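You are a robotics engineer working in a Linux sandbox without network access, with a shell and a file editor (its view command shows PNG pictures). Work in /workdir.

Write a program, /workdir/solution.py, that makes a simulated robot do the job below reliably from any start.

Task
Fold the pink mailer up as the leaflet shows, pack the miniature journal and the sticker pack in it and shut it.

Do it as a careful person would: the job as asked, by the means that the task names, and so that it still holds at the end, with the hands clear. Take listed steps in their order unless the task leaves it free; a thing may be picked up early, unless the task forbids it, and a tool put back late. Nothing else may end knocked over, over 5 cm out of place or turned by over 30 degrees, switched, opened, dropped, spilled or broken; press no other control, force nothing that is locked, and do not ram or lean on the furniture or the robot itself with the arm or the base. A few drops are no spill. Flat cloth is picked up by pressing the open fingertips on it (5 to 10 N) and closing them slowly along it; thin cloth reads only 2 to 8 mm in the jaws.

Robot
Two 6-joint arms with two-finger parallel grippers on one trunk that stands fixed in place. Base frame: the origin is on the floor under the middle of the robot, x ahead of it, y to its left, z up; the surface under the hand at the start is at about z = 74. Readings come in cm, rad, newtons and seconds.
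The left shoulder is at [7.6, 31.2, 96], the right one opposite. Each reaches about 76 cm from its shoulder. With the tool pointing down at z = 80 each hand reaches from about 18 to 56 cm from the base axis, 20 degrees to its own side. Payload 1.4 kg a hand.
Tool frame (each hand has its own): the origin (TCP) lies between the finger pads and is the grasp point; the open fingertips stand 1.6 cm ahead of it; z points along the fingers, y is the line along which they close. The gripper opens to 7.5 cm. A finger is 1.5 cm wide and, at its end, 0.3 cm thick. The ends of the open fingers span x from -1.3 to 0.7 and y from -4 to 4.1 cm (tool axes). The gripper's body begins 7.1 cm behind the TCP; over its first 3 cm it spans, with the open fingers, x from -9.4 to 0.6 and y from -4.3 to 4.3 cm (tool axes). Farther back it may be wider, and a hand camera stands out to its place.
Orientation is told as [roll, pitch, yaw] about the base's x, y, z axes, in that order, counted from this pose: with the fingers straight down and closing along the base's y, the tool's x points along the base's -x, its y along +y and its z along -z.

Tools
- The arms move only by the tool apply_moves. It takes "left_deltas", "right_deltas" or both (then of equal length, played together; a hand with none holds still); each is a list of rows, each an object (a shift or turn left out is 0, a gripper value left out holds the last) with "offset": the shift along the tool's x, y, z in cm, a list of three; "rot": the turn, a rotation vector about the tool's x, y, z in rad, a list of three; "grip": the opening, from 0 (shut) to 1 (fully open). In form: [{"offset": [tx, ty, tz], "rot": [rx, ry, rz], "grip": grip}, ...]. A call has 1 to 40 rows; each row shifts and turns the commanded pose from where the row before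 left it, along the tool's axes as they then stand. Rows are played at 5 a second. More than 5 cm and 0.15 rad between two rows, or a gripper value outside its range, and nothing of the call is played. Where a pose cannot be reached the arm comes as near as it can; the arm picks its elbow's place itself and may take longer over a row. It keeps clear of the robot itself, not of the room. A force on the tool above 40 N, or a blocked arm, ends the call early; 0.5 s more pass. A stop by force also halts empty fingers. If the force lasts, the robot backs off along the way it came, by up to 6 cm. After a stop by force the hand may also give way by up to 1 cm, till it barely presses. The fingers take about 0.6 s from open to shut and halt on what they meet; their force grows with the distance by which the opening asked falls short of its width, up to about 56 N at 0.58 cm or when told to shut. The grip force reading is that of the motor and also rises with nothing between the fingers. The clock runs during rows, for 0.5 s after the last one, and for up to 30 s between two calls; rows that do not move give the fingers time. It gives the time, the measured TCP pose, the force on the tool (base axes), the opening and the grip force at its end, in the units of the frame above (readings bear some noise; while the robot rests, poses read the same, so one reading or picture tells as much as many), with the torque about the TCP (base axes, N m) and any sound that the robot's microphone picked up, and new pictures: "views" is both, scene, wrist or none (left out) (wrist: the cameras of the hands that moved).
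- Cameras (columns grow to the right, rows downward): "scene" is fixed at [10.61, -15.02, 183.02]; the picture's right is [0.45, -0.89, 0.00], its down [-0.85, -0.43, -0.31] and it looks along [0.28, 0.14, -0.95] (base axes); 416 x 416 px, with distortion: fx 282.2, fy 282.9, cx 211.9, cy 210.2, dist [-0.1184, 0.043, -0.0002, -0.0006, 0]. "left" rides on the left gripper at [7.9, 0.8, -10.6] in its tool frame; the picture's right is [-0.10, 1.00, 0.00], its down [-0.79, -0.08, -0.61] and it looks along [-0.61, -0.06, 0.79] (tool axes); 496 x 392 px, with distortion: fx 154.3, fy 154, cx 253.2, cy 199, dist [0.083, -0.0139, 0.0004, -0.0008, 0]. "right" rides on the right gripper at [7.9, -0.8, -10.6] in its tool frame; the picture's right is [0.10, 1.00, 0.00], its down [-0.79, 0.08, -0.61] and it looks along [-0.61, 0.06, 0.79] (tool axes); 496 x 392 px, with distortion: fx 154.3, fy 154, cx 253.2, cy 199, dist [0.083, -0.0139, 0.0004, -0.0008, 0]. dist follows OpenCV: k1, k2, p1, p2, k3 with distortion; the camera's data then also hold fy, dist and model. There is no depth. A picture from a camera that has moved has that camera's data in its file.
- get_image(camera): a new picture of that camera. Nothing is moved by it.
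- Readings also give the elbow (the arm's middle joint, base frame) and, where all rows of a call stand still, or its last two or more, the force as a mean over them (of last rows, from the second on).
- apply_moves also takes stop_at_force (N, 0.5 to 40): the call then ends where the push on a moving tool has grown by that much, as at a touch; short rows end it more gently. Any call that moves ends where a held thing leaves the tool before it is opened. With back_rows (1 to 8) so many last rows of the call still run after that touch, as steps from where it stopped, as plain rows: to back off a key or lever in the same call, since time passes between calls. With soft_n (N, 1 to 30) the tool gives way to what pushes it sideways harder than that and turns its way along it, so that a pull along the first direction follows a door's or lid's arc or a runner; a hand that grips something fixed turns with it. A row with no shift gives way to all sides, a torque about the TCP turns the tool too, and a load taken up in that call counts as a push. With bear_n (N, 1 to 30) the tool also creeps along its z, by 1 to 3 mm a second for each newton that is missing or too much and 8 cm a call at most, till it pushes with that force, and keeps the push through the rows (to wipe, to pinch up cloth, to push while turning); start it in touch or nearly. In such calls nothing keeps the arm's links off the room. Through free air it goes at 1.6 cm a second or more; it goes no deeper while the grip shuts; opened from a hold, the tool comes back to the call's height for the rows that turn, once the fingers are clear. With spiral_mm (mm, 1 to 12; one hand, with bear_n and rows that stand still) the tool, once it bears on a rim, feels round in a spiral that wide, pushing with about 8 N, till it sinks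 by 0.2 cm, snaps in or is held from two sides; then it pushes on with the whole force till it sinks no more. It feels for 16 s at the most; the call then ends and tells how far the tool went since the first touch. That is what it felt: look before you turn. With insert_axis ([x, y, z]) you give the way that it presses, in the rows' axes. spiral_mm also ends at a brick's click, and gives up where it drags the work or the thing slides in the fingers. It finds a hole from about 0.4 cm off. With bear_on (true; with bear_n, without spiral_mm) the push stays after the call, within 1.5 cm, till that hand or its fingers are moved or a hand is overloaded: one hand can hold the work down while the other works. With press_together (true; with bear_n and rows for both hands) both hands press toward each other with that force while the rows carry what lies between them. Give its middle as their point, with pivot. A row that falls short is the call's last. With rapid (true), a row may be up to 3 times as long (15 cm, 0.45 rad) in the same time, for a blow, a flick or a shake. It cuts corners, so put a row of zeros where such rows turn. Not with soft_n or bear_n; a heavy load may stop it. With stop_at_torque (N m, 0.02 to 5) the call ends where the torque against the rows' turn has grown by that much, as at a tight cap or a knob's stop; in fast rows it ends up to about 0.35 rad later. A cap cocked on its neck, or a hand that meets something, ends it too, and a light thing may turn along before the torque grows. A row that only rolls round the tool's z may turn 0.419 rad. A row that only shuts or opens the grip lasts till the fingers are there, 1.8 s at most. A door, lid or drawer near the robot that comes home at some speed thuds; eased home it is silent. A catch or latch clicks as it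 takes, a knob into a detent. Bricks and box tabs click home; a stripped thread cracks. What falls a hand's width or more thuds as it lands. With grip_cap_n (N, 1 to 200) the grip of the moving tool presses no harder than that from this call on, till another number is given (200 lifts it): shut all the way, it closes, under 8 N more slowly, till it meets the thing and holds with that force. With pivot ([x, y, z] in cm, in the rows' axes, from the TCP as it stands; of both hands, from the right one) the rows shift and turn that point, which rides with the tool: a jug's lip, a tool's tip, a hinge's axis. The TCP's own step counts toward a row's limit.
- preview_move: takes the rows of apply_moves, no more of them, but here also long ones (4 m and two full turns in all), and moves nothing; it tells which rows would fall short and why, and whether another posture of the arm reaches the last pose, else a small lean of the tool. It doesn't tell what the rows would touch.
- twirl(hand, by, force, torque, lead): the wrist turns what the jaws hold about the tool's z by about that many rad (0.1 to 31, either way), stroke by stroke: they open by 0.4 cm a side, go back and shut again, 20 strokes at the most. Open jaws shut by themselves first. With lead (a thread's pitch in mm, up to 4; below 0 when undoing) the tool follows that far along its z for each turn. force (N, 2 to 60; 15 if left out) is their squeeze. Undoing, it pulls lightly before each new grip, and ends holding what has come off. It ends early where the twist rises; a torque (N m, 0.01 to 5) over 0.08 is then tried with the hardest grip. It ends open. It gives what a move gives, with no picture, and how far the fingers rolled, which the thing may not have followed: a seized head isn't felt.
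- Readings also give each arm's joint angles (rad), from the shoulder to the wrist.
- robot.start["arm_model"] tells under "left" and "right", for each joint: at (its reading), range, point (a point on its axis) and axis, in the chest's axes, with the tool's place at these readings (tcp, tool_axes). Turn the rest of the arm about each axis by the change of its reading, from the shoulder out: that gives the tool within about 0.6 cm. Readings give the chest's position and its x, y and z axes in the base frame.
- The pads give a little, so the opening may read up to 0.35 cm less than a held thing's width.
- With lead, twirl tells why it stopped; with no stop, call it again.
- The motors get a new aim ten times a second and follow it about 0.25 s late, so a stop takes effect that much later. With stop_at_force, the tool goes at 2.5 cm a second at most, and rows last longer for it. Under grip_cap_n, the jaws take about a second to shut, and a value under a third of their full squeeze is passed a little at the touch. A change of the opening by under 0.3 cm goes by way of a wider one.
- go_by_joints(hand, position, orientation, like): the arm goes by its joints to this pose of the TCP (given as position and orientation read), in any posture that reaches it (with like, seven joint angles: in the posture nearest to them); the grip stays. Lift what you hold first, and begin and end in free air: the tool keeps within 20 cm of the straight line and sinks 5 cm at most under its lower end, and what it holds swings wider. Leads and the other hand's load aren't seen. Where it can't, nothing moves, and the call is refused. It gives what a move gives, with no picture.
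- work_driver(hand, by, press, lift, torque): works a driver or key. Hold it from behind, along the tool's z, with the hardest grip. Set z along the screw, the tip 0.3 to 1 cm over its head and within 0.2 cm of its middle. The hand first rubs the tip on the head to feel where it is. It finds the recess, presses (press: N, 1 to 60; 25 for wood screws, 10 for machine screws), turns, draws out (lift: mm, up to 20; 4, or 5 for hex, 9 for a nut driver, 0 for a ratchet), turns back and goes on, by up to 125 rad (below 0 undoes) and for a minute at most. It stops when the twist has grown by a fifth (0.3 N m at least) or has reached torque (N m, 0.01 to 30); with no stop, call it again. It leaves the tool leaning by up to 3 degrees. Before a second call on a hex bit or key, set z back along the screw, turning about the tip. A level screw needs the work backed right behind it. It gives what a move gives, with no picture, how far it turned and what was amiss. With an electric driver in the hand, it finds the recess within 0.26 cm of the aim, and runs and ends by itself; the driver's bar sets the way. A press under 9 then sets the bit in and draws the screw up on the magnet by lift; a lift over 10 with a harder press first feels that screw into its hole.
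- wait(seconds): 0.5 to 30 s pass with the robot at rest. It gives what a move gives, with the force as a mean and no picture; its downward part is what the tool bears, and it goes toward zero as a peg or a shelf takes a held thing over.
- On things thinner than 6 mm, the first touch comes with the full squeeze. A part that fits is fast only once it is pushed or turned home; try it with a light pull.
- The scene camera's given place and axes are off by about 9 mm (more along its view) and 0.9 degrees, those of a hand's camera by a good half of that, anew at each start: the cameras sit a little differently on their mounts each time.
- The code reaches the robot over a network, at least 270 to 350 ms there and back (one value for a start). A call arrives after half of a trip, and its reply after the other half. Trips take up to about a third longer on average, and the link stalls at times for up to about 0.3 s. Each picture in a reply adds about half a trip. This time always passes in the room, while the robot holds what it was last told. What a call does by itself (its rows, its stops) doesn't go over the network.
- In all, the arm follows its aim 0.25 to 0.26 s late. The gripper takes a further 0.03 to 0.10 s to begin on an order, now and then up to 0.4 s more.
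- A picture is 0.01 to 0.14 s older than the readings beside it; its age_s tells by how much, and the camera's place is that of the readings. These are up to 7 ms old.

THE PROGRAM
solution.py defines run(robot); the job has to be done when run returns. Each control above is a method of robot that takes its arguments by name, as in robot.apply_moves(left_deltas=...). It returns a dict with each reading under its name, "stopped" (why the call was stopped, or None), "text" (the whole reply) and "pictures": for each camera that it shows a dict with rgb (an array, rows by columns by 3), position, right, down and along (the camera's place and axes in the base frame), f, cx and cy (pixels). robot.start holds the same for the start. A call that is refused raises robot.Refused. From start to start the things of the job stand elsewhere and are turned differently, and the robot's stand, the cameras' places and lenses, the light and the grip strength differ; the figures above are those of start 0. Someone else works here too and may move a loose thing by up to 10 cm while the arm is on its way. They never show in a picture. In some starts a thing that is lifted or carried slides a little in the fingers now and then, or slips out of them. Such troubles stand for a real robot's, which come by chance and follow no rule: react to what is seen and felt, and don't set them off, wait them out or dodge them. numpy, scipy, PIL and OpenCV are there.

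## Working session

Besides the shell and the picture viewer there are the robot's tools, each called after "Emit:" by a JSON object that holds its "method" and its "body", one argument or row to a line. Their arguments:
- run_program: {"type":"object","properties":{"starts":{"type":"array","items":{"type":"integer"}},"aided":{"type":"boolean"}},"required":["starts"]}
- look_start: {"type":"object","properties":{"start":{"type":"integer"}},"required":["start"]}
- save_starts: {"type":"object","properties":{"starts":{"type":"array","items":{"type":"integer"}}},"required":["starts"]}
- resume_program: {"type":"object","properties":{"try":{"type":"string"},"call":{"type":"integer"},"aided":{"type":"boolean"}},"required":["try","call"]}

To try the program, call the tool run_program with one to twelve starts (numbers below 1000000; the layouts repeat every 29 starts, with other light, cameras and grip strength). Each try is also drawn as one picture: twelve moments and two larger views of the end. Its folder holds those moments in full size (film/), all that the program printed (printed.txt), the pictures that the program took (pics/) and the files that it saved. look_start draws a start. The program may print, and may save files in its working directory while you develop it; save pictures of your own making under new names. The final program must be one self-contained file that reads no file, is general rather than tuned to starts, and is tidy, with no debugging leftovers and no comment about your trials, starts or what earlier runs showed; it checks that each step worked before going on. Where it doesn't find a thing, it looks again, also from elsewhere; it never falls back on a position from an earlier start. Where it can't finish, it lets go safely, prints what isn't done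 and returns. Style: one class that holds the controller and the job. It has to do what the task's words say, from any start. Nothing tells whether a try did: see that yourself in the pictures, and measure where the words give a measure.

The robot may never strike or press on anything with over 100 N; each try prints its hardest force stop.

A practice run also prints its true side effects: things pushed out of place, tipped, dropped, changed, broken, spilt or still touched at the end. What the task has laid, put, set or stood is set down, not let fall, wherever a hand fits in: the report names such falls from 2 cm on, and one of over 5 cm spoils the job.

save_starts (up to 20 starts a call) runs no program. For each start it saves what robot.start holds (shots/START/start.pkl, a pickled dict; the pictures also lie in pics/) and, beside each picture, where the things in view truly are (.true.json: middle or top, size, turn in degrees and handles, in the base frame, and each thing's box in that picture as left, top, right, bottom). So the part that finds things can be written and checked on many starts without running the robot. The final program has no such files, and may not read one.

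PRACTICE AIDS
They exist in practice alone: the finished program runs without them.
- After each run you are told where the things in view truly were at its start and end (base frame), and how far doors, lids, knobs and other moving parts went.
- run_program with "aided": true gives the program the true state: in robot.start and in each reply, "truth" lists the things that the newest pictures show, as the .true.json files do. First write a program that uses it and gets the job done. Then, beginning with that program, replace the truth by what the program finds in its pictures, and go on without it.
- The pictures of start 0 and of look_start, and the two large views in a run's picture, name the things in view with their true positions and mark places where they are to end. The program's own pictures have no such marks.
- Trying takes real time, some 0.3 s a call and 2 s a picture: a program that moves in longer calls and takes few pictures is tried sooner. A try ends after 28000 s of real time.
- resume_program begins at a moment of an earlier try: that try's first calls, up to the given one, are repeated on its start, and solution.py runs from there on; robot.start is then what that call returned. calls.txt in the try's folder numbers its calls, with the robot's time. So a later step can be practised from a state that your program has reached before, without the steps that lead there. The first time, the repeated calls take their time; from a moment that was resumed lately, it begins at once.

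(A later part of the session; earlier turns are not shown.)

Emit:
{"method": "run_program", "body": {
  "starts": [148,149,150,151,152,153,154,155,156,157,158,159]
}}

```text
start 148: the program ran to its end; ended at 1149 s after 485 calls; force stops 0; side effects: none; picture: runs/119_start148/film.png
truly, at the start (base frame, cm): pink mailer middle [48.2, -3.1, 74.1], turned -8.0 degrees; miniature journal middle [41.0, 36.3, 74.9], turned -58.0 degrees; pink mailer inside top [48.3, -2.7, 74.3], turned -8.0 degrees; sticker pack middle [58.6, -33.9, 74.8], turned -29.0 degrees; pink mailer left lid wing middle [40.1, 15.9, 74.1], turned to 0.0 degrees (shut 90.0, open 0.0); pink mailer left back ear middle [37.5, 7.3, 74.1], turned to 0.0 degrees (shut 90.0, open 0.0); pink mailer lid middle [50.8, 14.2, 74.1], turned to -0.0 degrees (shut 90.0, open 0.0); pink mailer tuck flap middle [52.0, 22.5, 74.1], turned to -0.0 degrees (shut 90.0, open 0.0); pink mailer back wall middle [49.5, 5.6, 74.1], turned to -0.0 degrees (shut 90.0, open 0.0); pink mailer left wall top middle [32.3, -0.8, 74.1], turned to -0.0 degrees (shut 90.0, open 0.0); pink mailer left outer wall middle [35.6, -1.3, 74.1], turned to -0.0 degrees (shut 90.0, open 0.0); pink mailer left inner wall middle [29.1, -0.3, 74.1], turned to -0.0 degrees (shut 90.0, open 0.0); pink mailer right lid wing middle [61.6, 12.7, 74.1], turned to 0.0 degrees (shut 90.0, open 0.0); pink mailer left front ear middle [35.0, -10.0, 74.1], turned to -0.0 degrees (shut 90.0, open 0.0); pink mailer right back ear middle [61.5, 3.7, 74.1], turned to 0.0 degrees (shut 90.0, open 0.0); pink mailer front wall middle [46.9, -11.9, 74.1], turned to 0.0 degrees (shut 90.0, open 0.0)
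truly, at the end (base frame, cm): pink mailer right wall top middle [38.8, -10.2, 80.0], turned to 91.8 degrees (shut 90.0, open 0.0); pink mailer left wall top middle [38.9, 8.8, 80.0], turned to 91.6 degrees (shut 90.0, open 0.0); pink mailer left outer wall middle [38.9, 9.1, 77.1], turned to 89.5 degrees (shut 90.0, open 0.0); pink mailer right outer wall middle [38.8, -10.6, 77.1], turned to 89.5 degrees (shut 90.0, open 0.0); pink mailer left inner wall middle [38.9, 8.4, 77.1], turned to 87.7 degrees (shut 90.0, open 0.0); pink mailer right inner wall middle [38.8, -9.9, 77.1], turned to 87.5 degrees (shut 90.0, open 0.0); pink mailer left lid wing middle [38.9, 7.8, 77.6], turned to 94.2 degrees (shut 90.0, open 0.0); pink mailer right lid wing middle [38.8, -9.1, 77.7], turned to 98.4 degrees (shut 90.0, open 0.0); pink mailer lid middle [38.9, -0.7, 79.8], turned to 91.0 degrees (shut 90.0, open 0.0); pink mailer front wall middle [32.9, -0.7, 77.1], turned to 89.1 degrees (shut 90.0, open 0.0); pink mailer tuck flap middle [33.2, -0.7, 77.0], turned to 88.6 degrees (shut 90.0, open 0.0); pink mailer back wall middle [44.7, -0.7, 77.1], turned to 91.3 degrees (shut 90.0, open 0.0)
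truly, parts that move: pink mailer left lid wing turns from 90 (shut) to 0 (open) degrees: 0 at the start, 0 to 159.9 on the way, 94.2 at the end; pink mailer left back ear turns from 90 (shut) to 0 (open) degrees: 0 at the start, -11.2 to 158.9 on the way, 89.5 at the end; pink mailer lid turns from 90 (shut) to 0 (open) degrees: -0 at the start, -16.8 to 91 on the way, 91 at the end; pink mailer tuck flap turns from 90 (shut) to 0 (open) degrees: -0 at the start, -0 to 116.3 on the way, 88.6 at the end; pink mailer back wall turns from 90 (shut) to 0 (open) degrees: -0 at the start, -0.8 to 110.9 on the way, 91.3 at the end; pink mailer left wall top turns from 90 (shut) to 0 (open) degrees: -0 at the start, -0 to 94.1 on the way, 91.6 at the end; pink mailer left outer wall turns from 90 (shut) to 0 (open) degrees: -0 at the start, -0 to 90.4 on the way, 89.5 at the end; pink mailer left inner wall turns from 90 (shut) to 0 (open) degrees: -0 at the start, -0 to 111.2 on the way, 87.7 at the end
The mailer is folded, packed and shut.

start 149: the program ran to its end; ended at 1103 s after 452 calls; force stops 0; side effects: none; picture: runs/119_start149/film.png
truly, at the start (base frame, cm): pink mailer middle [38.5, -7.6, 74.1], turned -89.0 degrees; miniature journal middle [32.6, 30.4, 74.9], turned 143.0 degrees; pink mailer inside top [38.9, -7.6, 74.3], turned -89.0 degrees; sticker pack middle [36.0, -39.8, 74.8], turned 162.0 degrees; pink mailer left front ear middle [29.6, 4.4, 74.1], turned to -0.0 degrees (shut 90.0, open 0.0); pink mailer left wall top middle [38.3, 8.5, 74.1], turned to 0.0 degrees (shut 90.0, open 0.0); pink mailer left outer wall middle [38.3, 5.2, 74.1], turned to -0.0 degrees (shut 90.0, open 0.0); pink mailer left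 inner wall middle [38.2, 11.7, 74.1], turned to 0.0 degrees (shut 90.0, open 0.0); pink mailer left back ear middle [47.0, 4.6, 74.1], turned to 0.0 degrees (shut 90.0, open 0.0); pink mailer front wall middle [29.6, -7.7, 74.1], turned to 0.0 degrees (shut 90.0, open 0.0); pink mailer right front ear middle [29.9, -19.8, 74.1], turned to -0.0 degrees (shut 90.0, open 0.0); pink mailer right outer wall middle [38.6, -20.4, 74.1], turned to -0.0 degrees (shut 90.0, open 0.0); pink mailer back wall middle [47.3, -7.5, 74.1], turned to -0.0 degrees (shut 90.0, open 0.0); pink mailer right wall top middle [38.6, -23.7, 74.1], turned to 0.0 degrees (shut 90.0, open 0.0); pink mailer right inner wall middle [38.7, -26.9, 74.1], turned to 0.0 degrees (shut 90.0, open 0.0); pink mailer left lid wing middle [56.0, 3.5, 74.1], turned to 0.0 degrees (shut 90.0, open 0.0)
truly, at the end (base frame, cm): pink mailer left wall top middle [37.8, 9.1, 80.0], turned to 91.2 degrees (shut 90.0, open 0.0); pink mailer right wall top middle [37.2, -10.0, 80.0], turned to 91.5 degrees (shut 90.0, open 0.0); pink mailer left outer wall middle [37.8, 9.4, 77.1], turned to 89.5 degrees (shut 90.0, open 0.0); pink mailer left inner wall middle [37.8, 8.7, 77.1], turned to 88.1 degrees (shut 90.0, open 0.0); pink mailer right outer wall middle [37.2, -10.3, 77.1], turned to 89.5 degrees (shut 90.0, open 0.0); pink mailer left lid wing middle [37.8, 7.9, 77.7], turned to 98.3 degrees (shut 90.0, open 0.0); pink mailer right inner wall middle [37.2, -9.6, 77.1], turned to 87.8 degrees (shut 90.0, open 0.0); pink mailer right lid wing middle [37.2, -8.8, 77.7], turned to 99.6 degrees (shut 90.0, open 0.0); pink mailer lid middle [37.5, -0.4, 79.8], turned to 91.0 degrees (shut 90.0, open 0.0);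 pink mailer front wall middle [31.5, -0.2, 77.1], turned to 89.0 degrees (shut 90.0, open 0.0); pink mailer tuck flap middle [31.9, -0.3, 77.0], turned to 88.6 degrees (shut 90.0, open 0.0); pink mailer back wall middle [43.3, -0.6, 77.1], turned to 91.3 degrees (shut 90.0, open 0.0); leaflet middle [74.3, -29.8, 87.3], turned -105.0 degrees
truly, parts that move: pink mailer left front ear turns from 90 (shut) to 0 (open) degrees: -0 at the start, -12.9 to 140.5 on the way, 89.5 at the end; pink mailer left wall top turns from 90 (shut) to 0 (open) degrees: 0 at the start, 0 to 96.1 on the way, 91.2 at the end; pink mailer left outer wall turns from 90 (shut) to 0 (open) degrees: -0 at the start, -0 to 90.4 on the way, 89.5 at the end; pink mailer left inner wall turns from 90 (shut) to 0 (open) degrees: 0 at the start, 0 to 112.3 on the way, 88.1 at the end; pink mailer left back ear turns from 90 (shut) to 0 (open) degrees: 0 at the start, -10.2 to 157.1 on the way, 89.5 at the end; pink mailer front wall turns from 90 (shut) to 0 (open) degrees: 0 at the start, 0 to 141 on the way, 89 at the end; pink mailer right front ear turns from 90 (shut) to 0 (open) degrees: -0 at the start, -12.9 to 143.1 on the way, 89.5 at the end; pink mailer right outer wall turns from 90 (shut) to 0 (open) degrees: -0 at the start, -0.1 to 91 on the way, 89.5 at the end
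The mailer is folded, packed and shut.

start 150: the program ran to its end; ended at 1297 s after 523 calls; force stops 0; side effects: none; picture: runs/119_start150/film.png
truly, at the start (base frame, cm): pink mailer middle [46.8, 11.4, 74.1], turned -126.0 degrees; miniature journal middle [48.4, 36.7, 74.9], turned 79.0 degrees; pink mailer inside top [47.2, 11.2, 74.3], turned -126.0 degrees; sticker pack middle [68.3, -16.5, 74.8], turned 175.0 degrees; pink mailer left front ear middle [46.8, 26.3, 74.1], turned to -0.0 degrees (shut 90.0, open 0.0)
truly, at the end (base frame, cm): pink mailer middle [40.7, 0.0, 74.1], turned -90.0 degrees; pink mailer left wall top middle [40.6, 9.5, 80.0], turned to 91.0 degrees (shut 90.0, open 0.0); pink mailer right wall top middle [40.7, -9.5, 80.0], turned to 90.9 degrees (shut 90.0, open 0.0); pink mailer left outer wall middle [40.6, 9.8, 77.1], turned to 89.5 degrees (shut 90.0, open 0.0); pink mailer right outer wall middle [40.7, -9.9, 77.1], turned to 89.5 degrees (shut 90.0, open 0.0); pink mailer left inner wall middle [40.6, 9.1, 77.1], turned to 88.3 degrees (shut 90.0, open 0.0); pink mailer left lid wing middle [40.6, 8.5, 77.7], turned to 95.6 degrees (shut 90.0, open 0.0); pink mailer right inner wall middle [40.7, -9.1, 77.1], turned to 88.4 degrees (shut 90.0, open 0.0); pink mailer right lid wing middle [40.7, -8.5, 77.7], turned to 96.5 degrees (shut 90.0, open 0.0); pink mailer lid middle [40.7, 0.0, 79.8], turned to 91.0 degrees (shut 90.0, open 0.0); pink mailer front wall middle [34.7, 0.0, 77.1], turned to 89.0 degrees (shut 90.0, open 0.0); pink mailer tuck flap middle [35.0, 0.0, 77.0], turned to 88.6 degrees (shut 90.0, open 0.0); pink mailer back wall middle [46.5, 0.0, 77.1], turned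 to 91.3 degrees (shut 90.0, open 0.0)
truly, parts that move: pink mailer left front ear turns from 90 (shut) to 0 (open) degrees: -0 at the start, -13.9 to 142.9 on the way, 89.5 at the end; pink mailer front wall turns from 90 (shut) to 0 (open) degrees: 0 at the start, -0.1 to 141.5 on the way, 89 at the end; pink mailer left outer wall turns from 90 (shut) to 0 (open) degrees: -0 at the start, -0.3 to 90.4 on the way, 89.5 at the end; pink mailer left wall top turns from 90 (shut) to 0 (open) degrees: 0 at the start, -0.5 to 92.6 on the way, 91 at the end; pink mailer left inner wall turns from 90 (shut) to 0 (open) degrees: 0 at the start, -0.9 to 112.1 on the way, 88.3 at the end; pink mailer right front ear turns from 90 (shut) to 0 (open) degrees: -0 at the start, -13.9 to 142.8 on the way, 89.5 at the end; pink mailer right inner wall turns from 90 (shut) to 0 (open) degrees: 0 at the start, 0 to 112.8 on the way, 88.4 at the end; pink mailer right wall top turns from 90 (shut) to 0 (open) degrees: 0 at the start, 0 to 92.7 on the way, 90.9 at the end
The mailer is folded, packed and shut.

start 151: the program ran to its end; ended at 1112 s after 452 calls; force stops 0; side effects: none; picture: runs/119_start151/film.png
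truly, at the start (base frame, cm): pink mailer middle [43.9, 9.0, 74.1], turned -65.0 degrees; miniature journal middle [36.8, 37.6, 74.9], turned 145.0 degrees; pink mailer inside top [44.3, 9.2, 74.3], turned -65.0 degrees; sticker pack middle [56.2, -26.7, 74.8], turned 17.0 degrees; pink mailer left front ear middle [30.9, 16.4, 74.1], turned to -0.0 degrees (shut 90.0, open 0.0); pink mailer left wall top middle [37.2, 23.6, 74.1], turned to 0.0 degrees (shut 90.0, open 0.0); pink mailer left outer wall middle [38.6, 20.6, 74.1], turned to -0.0 degrees (shut 90.0, open 0.0); pink mailer left inner wall middle [35.9, 26.6, 74.1], turned to 0.0 degrees (shut 90.0, open 0.0); pink mailer front wall middle [35.9, 5.3, 74.1], turned to 0.0 degrees (shut 90.0, open 0.0); pink mailer left back ear middle [46.8, 23.6, 74.1], turned to 0.0 degrees (shut 90.0, open 0.0); pink mailer back wall middle [52.0, 12.7, 74.1], turned to -0.0 degrees (shut 90.0, open 0.0); pink mailer right front ear middle [41.0, -5.6, 74.1], turned to -0.0 degrees (shut 90.0, open 0.0); leaflet middle [72.2, -38.7, 87.3], turned -88.0 degrees; pink mailer left lid wing middle [55.4, 26.2, 74.1], turned to 0.0 degrees (shut 90.0, open 0.0); pink mailer right outer wall middle [49.2, -2.6, 74.1], turned to -0.0 degrees (shut 90.0, open 0.0); pink mailer lid middle [59.8, 16.3, 74.1], turned to -0.0 degrees (shut 90.0, open 0.0)
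truly, at the end (base frame, cm): pink mailer right wall top middle [38.4, -9.7, 80.0], turned to 91.8 degrees (shut 90.0, open 0.0); pink mailer left wall top middle [37.3, 9.3, 80.0], turned to 91.1 degrees (shut 90.0, open 0.0); pink mailer right outer wall middle [38.4, -10.0, 77.1], turned to 89.5 degrees (shut 90.0, open 0.0); pink mailer right inner wall middle [38.4, -9.3, 77.1], turned to 87.5 degrees (shut 90.0, open 0.0); pink mailer left outer wall middle [37.3, 9.7, 77.1], turned to 89.5 degrees (shut 90.0, open 0.0); pink mailer right lid wing middle [38.3, -8.6, 77.7], turned to 96.5 degrees (shut 90.0, open 0.0); pink mailer left front ear middle [34.0, 9.1, 77.1], turned to 89.5 degrees (shut 90.0, open 0.0); pink mailer left inner wall middle [37.4, 8.9, 77.1], turned to 88.2 degrees (shut 90.0, open 0.0); pink mailer left lid wing middle [37.4, 8.3, 77.7], turned to 96.5 degrees (shut 90.0, open 0.0); pink mailer lid middle [37.9, -0.2, 79.8], turned to 91.0 degrees (shut 90.0, open 0.0); pink mailer front wall middle [31.9, -0.5, 77.1], turned to 88.0 degrees (shut 90.0, open 0.0); pink mailer tuck flap middle [32.2, -0.5, 77.0], turned to 88.5 degrees (shut 90.0, open 0.0); pink mailer back wall middle [43.7, 0.1, 77.1], turned to 91.3 degrees (shut 90.0, open 0.0); leaflet middle [72.2, -38.7, 87.3], turned -88.0 degrees
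truly, parts that move: pink mailer left front ear turns from 90 (shut) to 0 (open) degrees: -0 at the start, -10.8 to 141.3 on the way, 89.5 at the end; pink mailer left wall top turns from 90 (shut) to 0 (open) degrees: 0 at the start, 0 to 96 on the way, 91.1 at the end; pink mailer left outer wall turns from 90 (shut) to 0 (open) degrees: -0 at the start, -0.1 to 90.4 on the way, 89.5 at the end; pink mailer left inner wall turns from 90 (shut) to 0 (open) degrees: 0 at the start, 0 to 111.3 on the way, 88.2 at the end; pink mailer front wall turns from 90 (shut) to 0 (open) degrees: 0 at the start, 0 to 140 on the way, 88 at the end; pink mailer left back ear turns from 90 (shut) to 0 (open) degrees: 0 at the start, -10.3 to 154.7 on the way, 89.5 at the end; pink mailer back wall turns from 90 (shut) to 0 (open) degrees: -0 at the start, -0.3 to 112 on the way, 91.3 at the end; pink mailer right front ear turns from 90 (shut) to 0 (open) degrees: -0 at the start, -10.8 to 140.8 on the way, 89.5 at the end
The mailer is folded, packed and shut.

start 152: the program ran to its end; ended at 1157 s after 470 calls; force stops 0; side effects: none; picture: runs/119_start152/film.png
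truly, at the start (base frame, cm): pink mailer middle [50.9, 7.6, 74.1], turned 8.0 degrees; miniature journal middle [36.3, 47.4, 74.9], turned 131.0 degrees; pink mailer inside top [50.8, 8.0, 74.3], turned 8.0 degrees; sticker pack middle [39.8, -9.8, 74.8], turned 88.0 degrees; leaflet middle [69.6, -27.2, 87.3], turned -83.0 degrees; pink mailer tuck flap middle [47.1, 33.2, 74.1], turned to -0.0 degrees (shut 90.0, open 0.0); pink mailer left lid wing middle [37.6, 23.5, 74.1], turned to 0.0 degrees (shut 90.0, open 0.0); pink mailer lid middle [48.3, 25.0, 74.1], turned to -0.0 degrees (shut 90.0, open 0.0)
truly, at the end (base frame, cm): pink mailer right wall top middle [39.4, -9.7, 80.0], turned to 90.8 degrees (shut 90.0, open 0.0); pink mailer left wall top middle [39.2, 9.3, 80.0], turned to 91.0 degrees (shut 90.0, open 0.0); pink mailer right outer wall middle [39.4, -10.0, 77.1], turned to 89.5 degrees (shut 90.0, open 0.0); pink mailer left outer wall middle [39.2, 9.7, 77.1], turned to 89.5 degrees (shut 90.0, open 0.0); pink mailer right inner wall middle [39.4, -9.3, 77.1], turned to 88.5 degrees (shut 90.0, open 0.0); pink mailer left inner wall middle [39.2, 8.9, 77.1], turned to 88.3 degrees (shut 90.0, open 0.0); pink mailer right lid wing middle [39.3, -8.8, 77.6], turned to 93.4 degrees (shut 90.0, open 0.0); pink mailer left lid wing middle [39.2, 8.3, 77.7], turned to 95.6 degrees (shut 90.0, open 0.0); pink mailer lid middle [39.3, -0.2, 79.8], turned to 91.0 degrees (shut 90.0, open 0.0); pink mailer front wall middle [33.3, -0.2, 77.1], turned to 89.0 degrees (shut 90.0, open 0.0); pink mailer tuck flap middle [33.6, -0.2, 77.0], turned to 88.6 degrees (shut 90.0, open 0.0); leaflet middle [69.8, -29.8, 87.3], turned -80.0 degrees; pink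 mailer back wall middle [45.1, -0.2, 77.1], turned to 91.3 degrees (shut 90.0, open 0.0)
truly, parts that move: pink mailer tuck flap turns from 90 (shut) to 0 (open) degrees: -0 at the start, -0 to 125.5 on the way, 88.6 at the end; pink mailer left lid wing turns from 90 (shut) to 0 (open) degrees: 0 at the start, 0 to 162 on the way, 95.6 at the end; pink mailer lid turns from 90 (shut) to 0 (open) degrees: -0 at the start, -17.6 to 91 on the way, 91 at the end; pink mailer left back ear turns from 90 (shut) to 0 (open) degrees: 0 at the start, -10.9 to 155.9 on the way, 89.5 at the end; pink mailer back wall turns from 90 (shut) to 0 (open) degrees: -0 at the start, -0.4 to 111 on the way, 91.3 at the end; pink mailer right lid wing turns from 90 (shut) to 0 (open) degrees: 0 at the start, 0 to 158.4 on the way, 93.4 at the end; pink mailer left outer wall turns from 90 (shut) to 0 (open) degrees: -0 at the start, -0 to 90.4 on the way, 89.5 at the end; pink mailer left wall top turns from 90 (shut) to 0 (open) degrees: 0 at the start, 0 to 93.3 on the way, 91 at the end
The mailer is folded, packed and shut.

start 153: the program ran to its end; ended at 1197 s after 489 calls; force stops 1, the hardest at 40 N; side effects: none; picture: runs/119_start153/film.png
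truly, at the start (base frame, cm): pink mailer middle [42.9, -7.2, 74.1], turned 56.0 degrees; miniature journal middle [36.4, 22.6, 74.9], turned 67.0 degrees; pink mailer inside top [42.6, -7.0, 74.3], turned 56.0 degrees; sticker pack middle [34.2, -37.6, 74.8], turned 1.0 degrees; pink mailer right lid wing middle [34.2, 11.6, 74.1], turned to 0.0 degrees (shut 90.0, open 0.0); pink mailer lid middle [28.3, 2.5, 74.1], turned to -0.0 degrees (shut 90.0, open 0.0); pink mailer right back ear middle [42.4, 7.7, 74.1], turned to 0.0 degrees (shut 90.0, open 0.0); pink mailer tuck flap middle [21.4, 7.1, 74.1], turned to -0.0 degrees (shut 90.0, open 0.0); pink mailer back wall middle [35.5, -2.3, 74.1], turned to -0.0 degrees (shut 90.0, open 0.0); pink mailer right outer wall middle [50.0, 3.4, 74.1], turned to -0.0 degrees (shut 90.0, open 0.0); pink mailer left lid wing middle [22.2, -6.5, 74.1], turned to 0.0 degrees (shut 90.0, open 0.0); pink mailer right wall top middle [51.8, 6.2, 74.1], turned to 0.0 degrees (shut 90.0, open 0.0); pink mailer right inner wall middle [53.6, 8.9, 74.1], turned to 0.0 degrees (shut 90.0, open 0.0); pink mailer left back ear middle [29.0, -12.5, 74.1], turned to 0.0 degrees (shut 90.0, open 0.0); pink mailer right front ear middle [56.9, -2.0, 74.1], turned to -0.0 degrees (shut 90.0, open 0.0); pink mailer left outer wall middle [35.9, -17.9, 74.1], turned to -0.0 degrees (shut 90.0, open 0.0)
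truly, at the end (base frame, cm): pink mailer right wall top middle [36.5, -10.8, 80.0], turned to 91.4 degrees (shut 90.0, open 0.0); pink mailer left wall top middle [37.5, 8.2, 80.0], turned to 91.2 degrees (shut 90.0, open 0.0); pink mailer right outer wall middle [36.5, -11.2, 77.1], turned to 89.5 degrees (shut 90.0, open 0.0); pink mailer right inner wall middle [36.5, -10.4, 77.1], turned to 87.9 degrees (shut 90.0, open 0.0); pink mailer right lid wing middle [36.5, -9.9, 77.6], turned to 93.0 degrees (shut 90.0, open 0.0); pink mailer left outer wall middle [37.6, 8.5, 77.1], turned to 89.5 degrees (shut 90.0, open 0.0); pink mailer left inner wall middle [37.5, 7.8, 77.1], turned to 88.1 degrees (shut 90.0, open 0.0); pink mailer left lid wing middle [37.5, 7.2, 77.7], turned to 95.3 degrees (shut 90.0, open 0.0); pink mailer lid middle [37.0, -1.3, 79.8], turned to 91.0 degrees (shut 90.0, open 0.0); pink mailer front wall middle [31.1, -1.0, 77.1], turned to 89.0 degrees (shut 90.0, open 0.0); pink mailer tuck flap middle [31.4, -1.0, 77.0], turned to 88.6 degrees (shut 90.0, open 0.0); pink mailer back wall middle [42.8, -1.6, 77.1], turned to 91.3 degrees (shut 90.0, open 0.0); leaflet middle [70.9, -40.3, 87.3], turned -99.0 degrees
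truly, parts that move: pink mailer right lid wing turns from 90 (shut) to 0 (open) degrees: 0 at the start, 0 to 157.8 on the way, 93 at the end; pink mailer lid turns from 90 (shut) to 0 (open) degrees: -0 at the start, -13.7 to 91 on the way, 91 at the end; pink mailer right back ear turns from 90 (shut) to 0 (open) degrees: 0 at the start, -11 to 166.8 on the way, 89.5 at the end; pink mailer tuck flap turns from 90 (shut) to 0 (open) degrees: -0 at the start, -0 to 125.7 on the way, 88.6 at the end; pink mailer back wall turns from 90 (shut) to 0 (open) degrees: -0 at the start, -0.4 to 110.4 on the way, 91.3 at the end; pink mailer right outer wall turns from 90 (shut) to 0 (open) degrees: -0 at the start, -0.1 to 90.6 on the way, 89.5 at the end; pink mailer left lid wing turns from 90 (shut) to 0 (open) degrees: 0 at the start, 0 to 161.6 on the way, 95.3 at the end; pink mailer right wall top turns from 90 (shut) to 0 (open) degrees: 0 at the start, 0 to 92.4 on the way, 91.4 at the end
The mailer is folded, packed and shut.

start 154: the program ran to its end; ended at 1136 s after 465 calls; force stops 0; side effects: none; picture: runs/119_start154/film.png
truly, at the start (base frame, cm): pink mailer middle [48.7, -9.7, 74.1], turned -124.0 degrees; miniature journal middle [43.1, 18.1, 74.9], turned 102.0 degrees; pink mailer inside top [49.0, -9.9, 74.3], turned -124.0 degrees; sticker pack middle [43.5, -37.1, 74.8], turned -142.0 degrees; pink mailer front wall middle [41.4, -4.7, 74.1], turned to 0.0 degrees (shut 90.0, open 0.0); pink mailer right front ear middle [34.7, -14.8, 74.1], turned to -0.0 degrees (shut 90.0, open 0.0); pink mailer left front ear middle [48.2, 5.3, 74.1], turned to -0.0 degrees (shut 90.0, open 0.0); pink mailer right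 outer wall middle [41.5, -20.3, 74.1], turned to -0.0 degrees (shut 90.0, open 0.0); pink mailer left outer wall middle [55.8, 1.0, 74.1], turned to -0.0 degrees (shut 90.0, open 0.0); pink mailer right wall top middle [39.7, -23.0, 74.1], turned to 0.0 degrees (shut 90.0, open 0.0); pink mailer left wall top middle [57.7, 3.7, 74.1], turned to 0.0 degrees (shut 90.0, open 0.0); pink mailer right inner wall middle [37.9, -25.7, 74.1], turned to 0.0 degrees (shut 90.0, open 0.0); pink mailer left inner wall middle [59.5, 6.4, 74.1], turned to 0.0 degrees (shut 90.0, open 0.0); pink mailer back wall middle [56.0, -14.6, 74.1], turned to -0.0 degrees (shut 90.0, open 0.0); pink mailer right back ear middle [49.1, -24.6, 74.1], turned to 0.0 degrees (shut 90.0, open 0.0); pink mailer left back ear middle [62.7, -4.5, 74.1], turned to 0.0 degrees (shut 90.0, open 0.0)
truly, at the end (base frame, cm): pink mailer left wall top middle [38.6, 10.9, 80.0], turned to 91.7 degrees (shut 90.0, open 0.0); pink mailer left outer wall middle [38.6, 11.2, 77.1], turned to 89.5 degrees (shut 90.0, open 0.0); pink mailer right wall top middle [39.5, -8.1, 80.0], turned to 92.0 degrees (shut 90.0, open 0.0); pink mailer left inner wall middle [38.6, 10.5, 77.1], turned to 87.6 degrees (shut 90.0, open 0.0); pink mailer left lid wing middle [38.7, 9.9, 77.7], turned to 95.4 degrees (shut 90.0, open 0.0); pink mailer right outer wall middle [39.5, -8.5, 77.1], turned to 89.5 degrees (shut 90.0, open 0.0); pink mailer right inner wall middle [39.5, -7.7, 77.1], turned to 87.3 degrees (shut 90.0, open 0.0); pink mailer right lid wing middle [39.5, -7.1, 77.6], turned to 95.1 degrees (shut 90.0, open 0.0); pink mailer lid middle [39.1, 1.4, 79.8], turned to 91.0 degrees (shut 90.0, open 0.0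); pink mailer front wall middle [33.1, 1.1, 77.1], turned to 89.1 degrees (shut 90.0, open 0.0); pink mailer tuck flap middle [33.4, 1.1, 77.0], turned to 88.6 degrees (shut 90.0, open 0.0); pink mailer back wall middle [44.9, 1.7, 77.1], turned to 91.3 degrees (shut 90.0, open 0.0)
truly, parts that move: pink mailer front wall turns from 90 (shut) to 0 (open) degrees: 0 at the start, -0.1 to 140.9 on the way, 89.1 at the end; pink mailer right front ear turns from 90 (shut) to 0 (open) degrees: -0 at the start, -12.8 to 140.3 on the way, 89.5 at the end; pink mailer left front ear turns from 90 (shut) to 0 (open) degrees: -0 at the start, -12.8 to 142.9 on the way, 89.5 at the end; pink mailer right outer wall turns from 90 (shut) to 0 (open) degrees: -0 at the start, -0.1 to 90.5 on the way, 89.5 at the end; pink mailer left outer wall turns from 90 (shut) to 0 (open) degrees: -0 at the start, -0.3 to 90.4 on the way, 89.5 at the end; pink mailer right wall top turns from 90 (shut) to 0 (open) degrees: 0 at the start, 0 to 93.7 on the way, 92 at the end; pink mailer left wall top turns from 90 (shut) to 0 (open) degrees: 0 at the start, 0 to 93.3 on the way, 91.7 at the end; pink mailer right inner wall turns from 90 (shut) to 0 (open) degrees: 0 at the start, 0 to 112.1 on the way, 87.3 at the end
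The mailer is folded, packed and shut.

start 155: the program ran to its end; ended at 1112 s after 448 calls; force stops 0; side effects: none; picture: runs/119_start155/film.png
truly, at the start (base frame, cm): pink mailer middle [34.6, 4.3, 74.1], turned -87.0 degrees; miniature journal middle [27.8, 41.3, 74.9], turned 121.0 degrees; pink mailer inside top [35.0, 4.3, 74.3], turned -87.0 degrees; sticker pack middle [43.5, -25.1, 74.8], turned -48.0 degrees; pink mailer left inner wall middle [33.7, 23.6, 74.1], turned to 0.0 degrees (shut 90.0, open 0.0); pink mailer left wall top middle [33.9, 20.3, 74.1], turned to 0.0 degrees (shut 90.0, open 0.0); pink mailer left outer wall middle [34.0, 17.0, 74.1], turned to -0.0 degrees (shut 90.0, open 0.0); pink mailer left front ear middle [25.4, 15.9, 74.1], turned to -0.0 degrees (shut 90.0, open 0.0); pink mailer left back ear middle [42.8, 16.8, 74.1], turned to 0.0 degrees (shut 90.0, open 0.0); pink mailer front wall middle [25.8, 3.8, 74.1], turned to 0.0 degrees (shut 90.0, open 0.0); pink mailer left lid wing middle [51.8, 16.0, 74.1], turned to 0.0 degrees (shut 90.0, open 0.0); pink mailer back wall middle [43.5, 4.7, 74.1], turned to -0.0 degrees (shut 90.0, open 0.0); pink mailer lid middle [52.2, 5.1, 74.1], turned to -0.0 degrees (shut 90.0, open 0.0); pink mailer right outer wall middle [35.3, -8.5, 74.1], turned to -0.0 degrees (shut 90.0, open 0.0); pink mailer right front ear middle [26.5, -8.2, 74.1], turned to -0.0 degrees (shut 90.0, open 0.0); pink mailer right inner wall middle [35.6, -15.0, 74.1], turned to 0.0 degrees (shut 90.0, open 0.0)
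truly, at the end (base frame, cm): pink mailer left wall top middle [36.7, 10.5, 80.0], turned to 91.5 degrees (shut 90.0, open 0.0); pink mailer right wall top middle [37.4, -8.6, 80.0], turned to 92.4 degrees (shut 90.0, open 0.0); pink mailer left outer wall middle [36.6, 10.8, 77.1], turned to 89.5 degrees (shut 90.0, open 0.0); pink mailer right outer wall middle [37.4, -8.9, 77.1], turned to 89.5 degrees (shut 90.0, open 0.0); pink mailer left inner wall middle [36.7, 10.1, 77.1], turned to 87.8 degrees (shut 90.0, open 0.0); pink mailer right inner wall middle [37.4, -8.2, 77.1], turned to 86.9 degrees (shut 90.0, open 0.0); pink mailer left lid wing middle [36.7, 9.4, 77.7], turned to 95.1 degrees (shut 90.0, open 0.0); pink mailer right lid wing middle [37.3, -7.5, 77.7], turned to 96.5 degrees (shut 90.0, open 0.0); pink mailer lid middle [37.0, 0.9, 79.8], turned to 91.0 degrees (shut 90.0, open 0.0); pink mailer front wall middle [31.1, 0.7, 77.1], turned to 89.0 degrees (shut 90.0, open 0.0); pink mailer tuck flap middle [31.4, 0.7, 77.0], turned to 88.6 degrees (shut 90.0, open 0.0); pink mailer back wall middle [42.8, 1.2, 77.1], turned to 91.3 degrees (shut 90.0, open 0.0); leaflet middle [74.6, -32.4, 87.3], turned -90.0 degrees
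truly, parts that move: pink mailer left inner wall turns from 90 (shut) to 0 (open) degrees: 0 at the start, 0 to 111.6 on the way, 87.8 at the end; pink mailer left wall top turns from 90 (shut) to 0 (open) degrees: 0 at the start, 0 to 93 on the way, 91.5 at the end; pink mailer left outer wall turns from 90 (shut) to 0 (open) degrees: -0 at the start, -0.1 to 90.5 on the way, 89.5 at the end; pink mailer left front ear turns from 90 (shut) to 0 (open) degrees: -0 at the start, -12.2 to 140.3 on the way, 89.5 at the end; pink mailer left back ear turns from 90 (shut) to 0 (open) degrees: 0 at the start, -11.3 to 159.7 on the way, 89.5 at the end; pink mailer front wall turns from 90 (shut) to 0 (open) degrees: 0 at the start, 0 to 140.6 on the way, 89 at the end; pink mailer left lid wing turns from 90 (shut) to 0 (open) degrees: 0 at the start, 0 to 161.3 on the way, 95.1 at the end; pink mailer back wall turns from 90 (shut) to 0 (open) degrees: -0 at the start, -0.7 to 112 on the way, 91.3 at the end
The mailer is folded, packed and shut.

start 156: the program ran to its end; ended at 1151 s after 469 calls; force stops 1, the hardest at 40 N; side effects: none; picture: runs/119_start156/film.png
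truly, at the start (base frame, cm): pink mailer middle [45.0, -7.3, 74.1], turned -102.0 degrees; miniature journal middle [50.0, 31.7, 74.9], turned 38.0 degrees; pink mailer inside top [45.4, -7.4, 74.3], turned -102.0 degrees; sticker pack middle [60.8, -34.4, 74.8], turned 35.0 degrees; pink mailer left front ear middle [39.1, 6.4, 74.1], turned to -0.0 degrees (shut 90.0, open 0.0); pink mailer front wall middle [36.4, -5.4, 74.1], turned to 0.0 degrees (shut 90.0, open 0.0); pink mailer left outer wall middle [47.7, 5.2, 74.1], turned to -0.0 degrees (shut 90.0, open 0.0); pink mailer left wall top middle [48.4, 8.4, 74.1], turned to 0.0 degrees (shut 90.0, open 0.0); pink mailer left inner wall middle [49.1, 11.5, 74.1], turned to 0.0 degrees (shut 90.0, open 0.0); pink mailer left back ear middle [56.1, 2.6, 74.1], turned to 0.0 degrees (shut 90.0, open 0.0); pink mailer right front ear middle [33.8, -17.3, 74.1], turned to -0.0 degrees (shut 90.0, open 0.0); pink mailer back wall middle [53.6, -9.2, 74.1], turned to -0.0 degrees (shut 90.0, open 0.0); pink mailer right inner wall middle [40.8, -26.2, 74.1], turned to 0.0 degrees (shut 90.0, open 0.0); pink mailer right outer wall middle [42.2, -19.8, 74.1], turned to -0.0 degrees (shut 90.0, open 0.0); pink mailer right wall top middle [41.5, -23.0, 74.1], turned to 0.0 degrees (shut 90.0, open 0.0); pink mailer left lid wing middle [64.6, -0.5, 74.1], turned to 0.0 degrees (shut 90.0, open 0.0)
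truly, at the end (base frame, cm): pink mailer left wall top middle [37.8, 10.0, 80.0], turned to 91.1 degrees (shut 90.0, open 0.0); pink mailer right wall top middle [38.3, -9.0, 80.0], turned to 92.1 degrees (shut 90.0, open 0.0); pink mailer left outer wall middle [37.8, 10.4, 77.1], turned to 89.5 degrees (shut 90.0, open 0.0); pink mailer right outer wall middle [38.3, -9.3, 77.1], turned to 89.5 degrees (shut 90.0, open 0.0); pink mailer left inner wall middle [37.8, 9.7, 77.1], turned to 88.2 degrees (shut 90.0, open 0.0); pink mailer left lid wing middle [37.8, 9.1, 77.6], turned to 92.5 degrees (shut 90.0, open 0.0); pink mailer right inner wall middle [38.3, -8.6, 77.1], turned to 87.3 degrees (shut 90.0, open 0.0); pink mailer right lid wing middle [38.3, -7.8, 77.7], turned to 99.2 degrees (shut 90.0, open 0.0); pink mailer lid middle [38.1, 0.5, 79.8], turned to 91.0 degrees (shut 90.0, open 0.0); pink mailer front wall middle [32.1, 0.4, 77.1], turned to 89.0 degrees (shut 90.0, open 0.0); pink mailer tuck flap middle [32.4, 0.4, 77.0], turned to 88.6 degrees (shut 90.0, open 0.0); pink mailer back wall middle [43.9, 0.7, 77.1], turned to 91.3 degrees (shut 90.0, open 0.0)
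truly, parts that move: pink mailer left front ear turns from 90 (shut) to 0 (open) degrees: -0 at the start, -11.9 to 142.4 on the way, 89.5 at the end; pink mailer front wall turns from 90 (shut) to 0 (open) degrees: 0 at the start, 0 to 140.5 on the way, 89 at the end; pink mailer left outer wall turns from 90 (shut) to 0 (open) degrees: -0 at the start, -0.3 to 90.4 on the way, 89.5 at the end; pink mailer left wall top turns from 90 (shut) to 0 (open) degrees: 0 at the start, 0 to 92.6 on the way, 91.1 at the end; pink mailer left inner wall turns from 90 (shut) to 0 (open) degrees: 0 at the start, 0 to 111.3 on the way, 88.2 at the end; pink mailer left back ear turns from 90 (shut) to 0 (open) degrees: 0 at the start, -9.8 to 158.4 on the way, 89.5 at the end; pink mailer right front ear turns from 90 (shut) to 0 (open) degrees: -0 at the start, -11.9 to 141.8 on the way, 89.5 at the end; pink mailer back wall turns from 90 (shut) to 0 (open) degrees: -0 at the start, -0.6 to 110.5 on the way, 91.3 at the end
The mailer is folded, packed and shut.

start 157: the program ran to its end; ended at 1215 s after 495 calls; force stops 0; side effects: none; picture: runs/119_start157/film.png
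truly, at the start (base frame, cm): pink mailer middle [40.7, 9.8, 74.1], turned -76.0 degrees; miniature journal middle [52.6, 38.5, 74.9], turned 105.0 degrees; pink mailer inside top [41.1, 9.8, 74.3], turned -76.0 degrees; sticker pack middle [46.0, -18.4, 74.8], turned 0.0 degrees; pink mailer left inner wall middle [36.1, 28.5, 74.1], turned to 0.0 degrees (shut 90.0, open 0.0); pink mailer left wall top middle [36.9, 25.4, 74.1], turned to 0.0 degrees (shut 90.0, open 0.0); pink mailer left outer wall middle [37.7, 22.2, 74.1], turned to -0.0 degrees (shut 90.0, open 0.0); pink mailer right inner wall middle [45.2, -9.0, 74.1], turned to 0.0 degrees (shut 90.0, open 0.0); pink mailer left front ear middle [29.3, 19.5, 74.1], turned to -0.0 degrees (shut 90.0, open 0.0)
truly, at the end (base frame, cm): pink mailer left wall top middle [38.1, 9.2, 80.0], turned to 90.6 degrees (shut 90.0, open 0.0); pink mailer right wall top middle [38.1, -9.8, 80.0], turned to 91.0 degrees (shut 90.0, open 0.0); pink mailer left outer wall middle [38.1, 9.6, 77.1], turned to 89.5 degrees (shut 90.0, open 0.0); pink mailer right outer wall middle [38.1, -10.1, 77.1], turned to 89.5 degrees (shut 90.0, open 0.0); pink mailer left inner wall middle [38.1, 8.9, 77.1], turned to 88.7 degrees (shut 90.0, open 0.0); pink mailer right inner wall middle [38.1, -9.4, 77.1], turned to 88.3 degrees (shut 90.0, open 0.0); pink mailer left lid wing middle [38.1, 8.2, 77.7], turned to 95.4 degrees (shut 90.0, open 0.0); pink mailer right lid wing middle [38.1, -8.8, 77.7], turned to 96.1 degrees (shut 90.0, open 0.0); pink mailer lid middle [38.1, -0.3, 79.8], turned to 91.0 degrees (shut 90.0, open 0.0); pink mailer front wall middle [32.1, -0.3, 77.1], turned to 89.1 degrees (shut 90.0, open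 0.0); pink mailer tuck flap middle [32.4, -0.3, 77.0], turned to 88.6 degrees (shut 90.0, open 0.0); pink mailer back wall middle [43.9, -0.3, 77.1], turned to 91.3 degrees (shut 90.0, open 0.0)
truly, parts that move: pink mailer left inner wall turns from 90 (shut) to 0 (open) degrees: 0 at the start, -0.9 to 111.7 on the way, 88.7 at the end; pink mailer left wall top turns from 90 (shut) to 0 (open) degrees: 0 at the start, -1 to 95 on the way, 90.6 at the end; pink mailer left outer wall turns from 90 (shut) to 0 (open) degrees: -0 at the start, -0.3 to 90.4 on the way, 89.5 at the end; pink mailer right inner wall turns from 90 (shut) to 0 (open) degrees: 0 at the start, 0 to 112.3 on the way, 88.3 at the end; pink mailer left front ear turns from 90 (shut) to 0 (open) degrees: -0 at the start, -14.3 to 141.8 on the way, 89.5 at the end; pink mailer left back ear turns from 90 (shut) to 0 (open) degrees: 0 at the start, -11.1 to 160 on the way, 89.5 at the end; pink mailer left lid wing turns from 90 (shut) to 0 (open) degrees: 0 at the start, 0 to 161.9 on the way, 95.4 at the end; pink mailer front wall turns from 90 (shut) to 0 (open) degrees: 0 at the start, 0 to 141.7 on the way, 89.1 at the end
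The mailer is folded, packed and shut.

start 158: the program ran to its end; ended at 1186 s after 478 calls; force stops 1, the hardest at 40 N; side effects: none; picture: runs/119_start158/film.png
truly, at the start (base frame, cm): pink mailer middle [42.9, 12.6, 74.1], turned -58.0 degrees; miniature journal middle [41.6, 52.2, 74.9], turned -90.0 degrees; pink mailer inside top [43.3, 12.9, 74.3], turned -58.0 degrees; sticker pack middle [41.2, -16.8, 74.8], turned -162.0 degrees; pink mailer left wall top middle [34.4, 26.3, 74.1], turned to 0.0 degrees (shut 90.0, open 0.0); pink mailer left inner wall middle [32.7, 29.0, 74.1], turned to 0.0 degrees (shut 90.0, open 0.0); pink mailer left outer wall middle [36.2, 23.5, 74.1], turned to -0.0 degrees (shut 90.0, open 0.0); pink mailer left front ear middle [29.1, 18.3, 74.1], turned to -0.0 degrees (shut 90.0, open 0.0); pink mailer front wall middle [35.5, 8.0, 74.1], turned to 0.0 degrees (shut 90.0, open 0.0); pink mailer left back ear middle [43.9, 27.5, 74.1], turned to 0.0 degrees (shut 90.0, open 0.0); pink mailer right front ear middle [42.0, -2.2, 74.1], turned to -0.0 degrees (shut 90.0, open 0.0); pink mailer back wall middle [50.5, 17.3, 74.1], turned to -0.0 degrees (shut 90.0, open 0.0); pink mailer left lid wing middle [52.2, 31.2, 74.1], turned to 0.0 degrees (shut 90.0, open 0.0); pink mailer right outer wall middle [49.7, 1.8, 74.1], turned to -0.0 degrees (shut 90.0, open 0.0); pink mailer right wall top middle [51.5, -1.0, 74.1], turned to 0.0 degrees (shut 90.0, open 0.0); pink mailer right inner wall middle [53.2, -3.7, 74.1], turned to 0.0 degrees (shut 90.0, open 0.0)
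truly, at the end (base frame, cm): pink mailer left wall top middle [39.0, 9.5, 80.0], turned to 91.9 degrees (shut 90.0, open 0.0); pink mailer right wall top middle [38.9, -9.5, 80.0], turned to 91.8 degrees (shut 90.0, open 0.0); pink mailer left outer wall middle [39.0, 9.9, 77.1], turned to 89.5 degrees (shut 90.0, open 0.0); pink mailer right outer wall middle [38.9, -9.9, 77.1], turned to 89.5 degrees (shut 90.0, open 0.0); pink mailer left inner wall middle [39.0, 9.1, 77.1], turned to 87.4 degrees (shut 90.0, open 0.0); pink mailer left lid wing middle [39.0, 8.4, 77.7], turned to 98.8 degrees (shut 90.0, open 0.0); pink mailer right inner wall middle [38.9, -9.1, 77.1], turned to 87.5 degrees (shut 90.0, open 0.0); pink mailer right lid wing middle [38.9, -8.5, 77.7], turned to 95.8 degrees (shut 90.0, open 0.0); pink mailer lid middle [39.0, 0.0, 79.8], turned to 91.0 degrees (shut 90.0, open 0.0); pink mailer front wall middle [33.0, 0.0, 77.1], turned to 89.1 degrees (shut 90.0, open 0.0); pink mailer tuck flap middle [33.3, 0.0, 77.0], turned to 88.5 degrees (shut 90.0, open 0.0); pink mailer back wall middle [44.8, 0.0, 77.1], turned to 91.3 degrees (shut 90.0, open 0.0); leaflet middle [72.9, -18.6, 87.3], turned -106.0 degrees
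truly, parts that move: pink mailer left wall top turns from 90 (shut) to 0 (open) degrees: 0 at the start, 0 to 93.5 on the way, 91.9 at the end; pink mailer left inner wall turns from 90 (shut) to 0 (open) degrees: 0 at the start, 0 to 111.7 on the way, 87.4 at the end; pink mailer left outer wall turns from 90 (shut) to 0 (open) degrees: -0 at the start, -0.1 to 90.4 on the way, 89.5 at the end; pink mailer left front ear turns from 90 (shut) to 0 (open) degrees: -0 at the start, -18.4 to 142.1 on the way, 89.5 at the end; pink mailer front wall turns from 90 (shut) to 0 (open) degrees: 0 at the start, 0 to 143 on the way, 89.1 at the end; pink mailer left back ear turns from 90 (shut) to 0 (open) degrees: 0 at the start, -9.1 to 161.5 on the way, 89.5 at the end; pink mailer right front ear turns from 90 (shut) to 0 (open) degrees: -0 at the start, -18.4 to 141.6 on the way, 89.5 at the end; pink mailer back wall turns from 90 (shut) to 0 (open) degrees: -0 at the start, -0.5 to 140.4 on the way, 91.3 at the end
The mailer is folded, packed and shut.

start 159: the program ran to its end; ended at 1100 s after 457 calls; force stops 0; side effects: none; picture: runs/119_start159/film.png
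truly, at the start (base frame, cm): pink mailer middle [37.7, 7.0, 74.1], turned -105.0 degrees; miniature journal middle [35.8, 38.8, 74.9], turned 61.0 degrees; pink mailer inside top [38.1, 6.9, 74.3], turned -105.0 degrees; sticker pack middle [45.1, -34.1, 74.8], turned -111.0 degrees; pink mailer right inner wall middle [32.6, -11.6, 74.1], turned to 0.0 degrees (shut 90.0, open 0.0); pink mailer right wall top middle [33.5, -8.5, 74.1], turned to 0.0 degrees (shut 90.0, open 0.0); pink mailer right outer wall middle [34.3, -5.4, 74.1], turned to -0.0 degrees (shut 90.0, open 0.0); pink mailer right front ear middle [26.1, -2.4, 74.1], turned to -0.0 degrees (shut 90.0, open 0.0); pink mailer right back ear middle [42.9, -7.0, 74.1], turned to 0.0 degrees (shut 90.0, open 0.0); pink mailer front wall middle [29.2, 9.3, 74.1], turned to 0.0 degrees (shut 90.0, open 0.0); pink mailer right lid wing middle [51.9, -8.2, 74.1], turned to 0.0 degrees (shut 90.0, open 0.0); pink mailer back wall middle [46.3, 4.6, 74.1], turned to -0.0 degrees (shut 90.0, open 0.0); pink mailer lid middle [54.6, 2.3, 74.1], turned to -0.0 degrees (shut 90.0, open 0.0); pink mailer left inner wall middle [42.9, 25.6, 74.1], turned to 0.0 degrees (shut 90.0, open 0.0); pink mailer left outer wall middle [41.1, 19.3, 74.1], turned to -0.0 degrees (shut 90.0, open 0.0); pink mailer left front ear middle [32.5, 21.0, 74.1], turned to -0.0 degrees (shut 90.0, open 0.0)
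truly, at the end (base frame, cm): pink mailer right wall top middle [38.3, -9.1, 80.0], turned to 91.2 degrees (shut 90.0, open 0.0); pink mailer left wall top middle [37.5, 10.0, 80.0], turned to 91.5 degrees (shut 90.0, open 0.0); pink mailer right outer wall middle [38.4, -9.4, 77.1], turned to 89.5 degrees (shut 90.0, open 0.0); pink mailer left outer wall middle [37.5, 10.3, 77.1], turned to 89.5 degrees (shut 90.0, open 0.0); pink mailer right inner wall middle [38.3, -8.7, 77.1], turned to 88.1 degrees (shut 90.0, open 0.0); pink mailer right lid wing middle [38.3, -7.9, 77.7], turned to 98.9 degrees (shut 90.0, open 0.0); pink mailer left inner wall middle [37.5, 9.6, 77.1], turned to 87.8 degrees (shut 90.0, open 0.0); pink mailer left lid wing middle [37.5, 8.9, 77.7], turned to 95.0 degrees (shut 90.0, open 0.0); pink mailer lid middle [37.9, 0.4, 79.8], turned to 91.0 degrees (shut 90.0, open 0.0); pink mailer front wall middle [31.9, 0.2, 77.1], turned to 88.3 degrees (shut 90.0, open 0.0); pink mailer tuck flap middle [32.3, 0.2, 77.0], turned to 88.5 degrees (shut 90.0, open 0.0); pink mailer back wall middle [43.7, 0.7, 77.1], turned to 91.3 degrees (shut 90.0, open 0.0); leaflet middle [72.3, -34.8, 87.3], turned -101.0 degrees
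truly, parts that move: pink mailer right inner wall turns from 90 (shut) to 0 (open) degrees: 0 at the start, 0 to 111.2 on the way, 88.1 at the end; pink mailer right wall top turns from 90 (shut) to 0 (open) degrees: 0 at the start, 0 to 93.7 on the way, 91.2 at the end; pink mailer right outer wall turns from 90 (shut) to 0 (open) degrees: -0 at the start, -0.1 to 90.5 on the way, 89.5 at the end; pink mailer right front ear turns from 90 (shut) to 0 (open) degrees: -0 at the start, -10.6 to 141.1 on the way, 89.5 at the end; pink mailer right back ear turns from 90 (shut) to 0 (open) degrees: 0 at the start, -9.4 to 170.3 on the way, 89.5 at the end; pink mailer front wall turns from 90 (shut) to 0 (open) degrees: 0 at the start, 0 to 139.9 on the way, 88.3 at the end; pink mailer right lid wing turns from 90 (shut) to 0 (open) degrees: 0 at the start, 0 to 167.6 on the way, 98.9 at the end; pink mailer back wall turns from 90 (shut) to 0 (open) degrees: -0 at the start, -0.8 to 110.8 on the way, 91.3 at the end
The mailer is folded, packed and shut.
```

```bash
cd /workdir; cmp solution.py dev/packer_119.py && cmp solution.py runs/119_start148/solution.py && echo "solution.py is the tested version"
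python3 - <<'E'
import cv2,glob,numpy as np
tiles=[]
for d in sorted(glob.glob('runs/119_start*')):
    F=sorted(glob.glob(d+'/film/*.png'))
    end=cv2.resize(cv2.imread(F[-1])[60:340,150:500],(250,200))
    best=None
    for p in sorted(glob.glob(d+'/pics/*t.png'),key=lambda p:int(p.split('/')[-1].split('_')[0]))[-16:]:
        im=cv2.imread(p);h=cv2.cvtColor(im,cv2.COLOR_BGR2HSV)
        teal=((h[...,0]>65)&(h[...,0]<100)&(h[...,1]>50)&(h[...,2]>45)).sum();yel=((h[...,0]>20)&(h[...,0]<32)&(h[...,1]>150)&(h[...,2]>70)).sum()
        if best is None or min(teal,yel)>best[0]: best=(min(teal,yel),im)
    im=cv2.resize(cv2.rotate(best[1],cv2.ROTATE_180)[70:320,92:404],(250,200))
    t=cv2.LUT(np.hstack([im,end]),(255*(np.arange(256)/255)**.75).astype(np.uint8));cv2.putText(t,d[-3:],(4,18),0,.6,(255,255,255),2);tiles.append(t)
cv2.imwrite('dev/final_check.jpg',np.vstack([np.hstack(tiles[i:i+3]) for i in range(0,12,3)]))
E
```

```text
solution.py is the tested version
```

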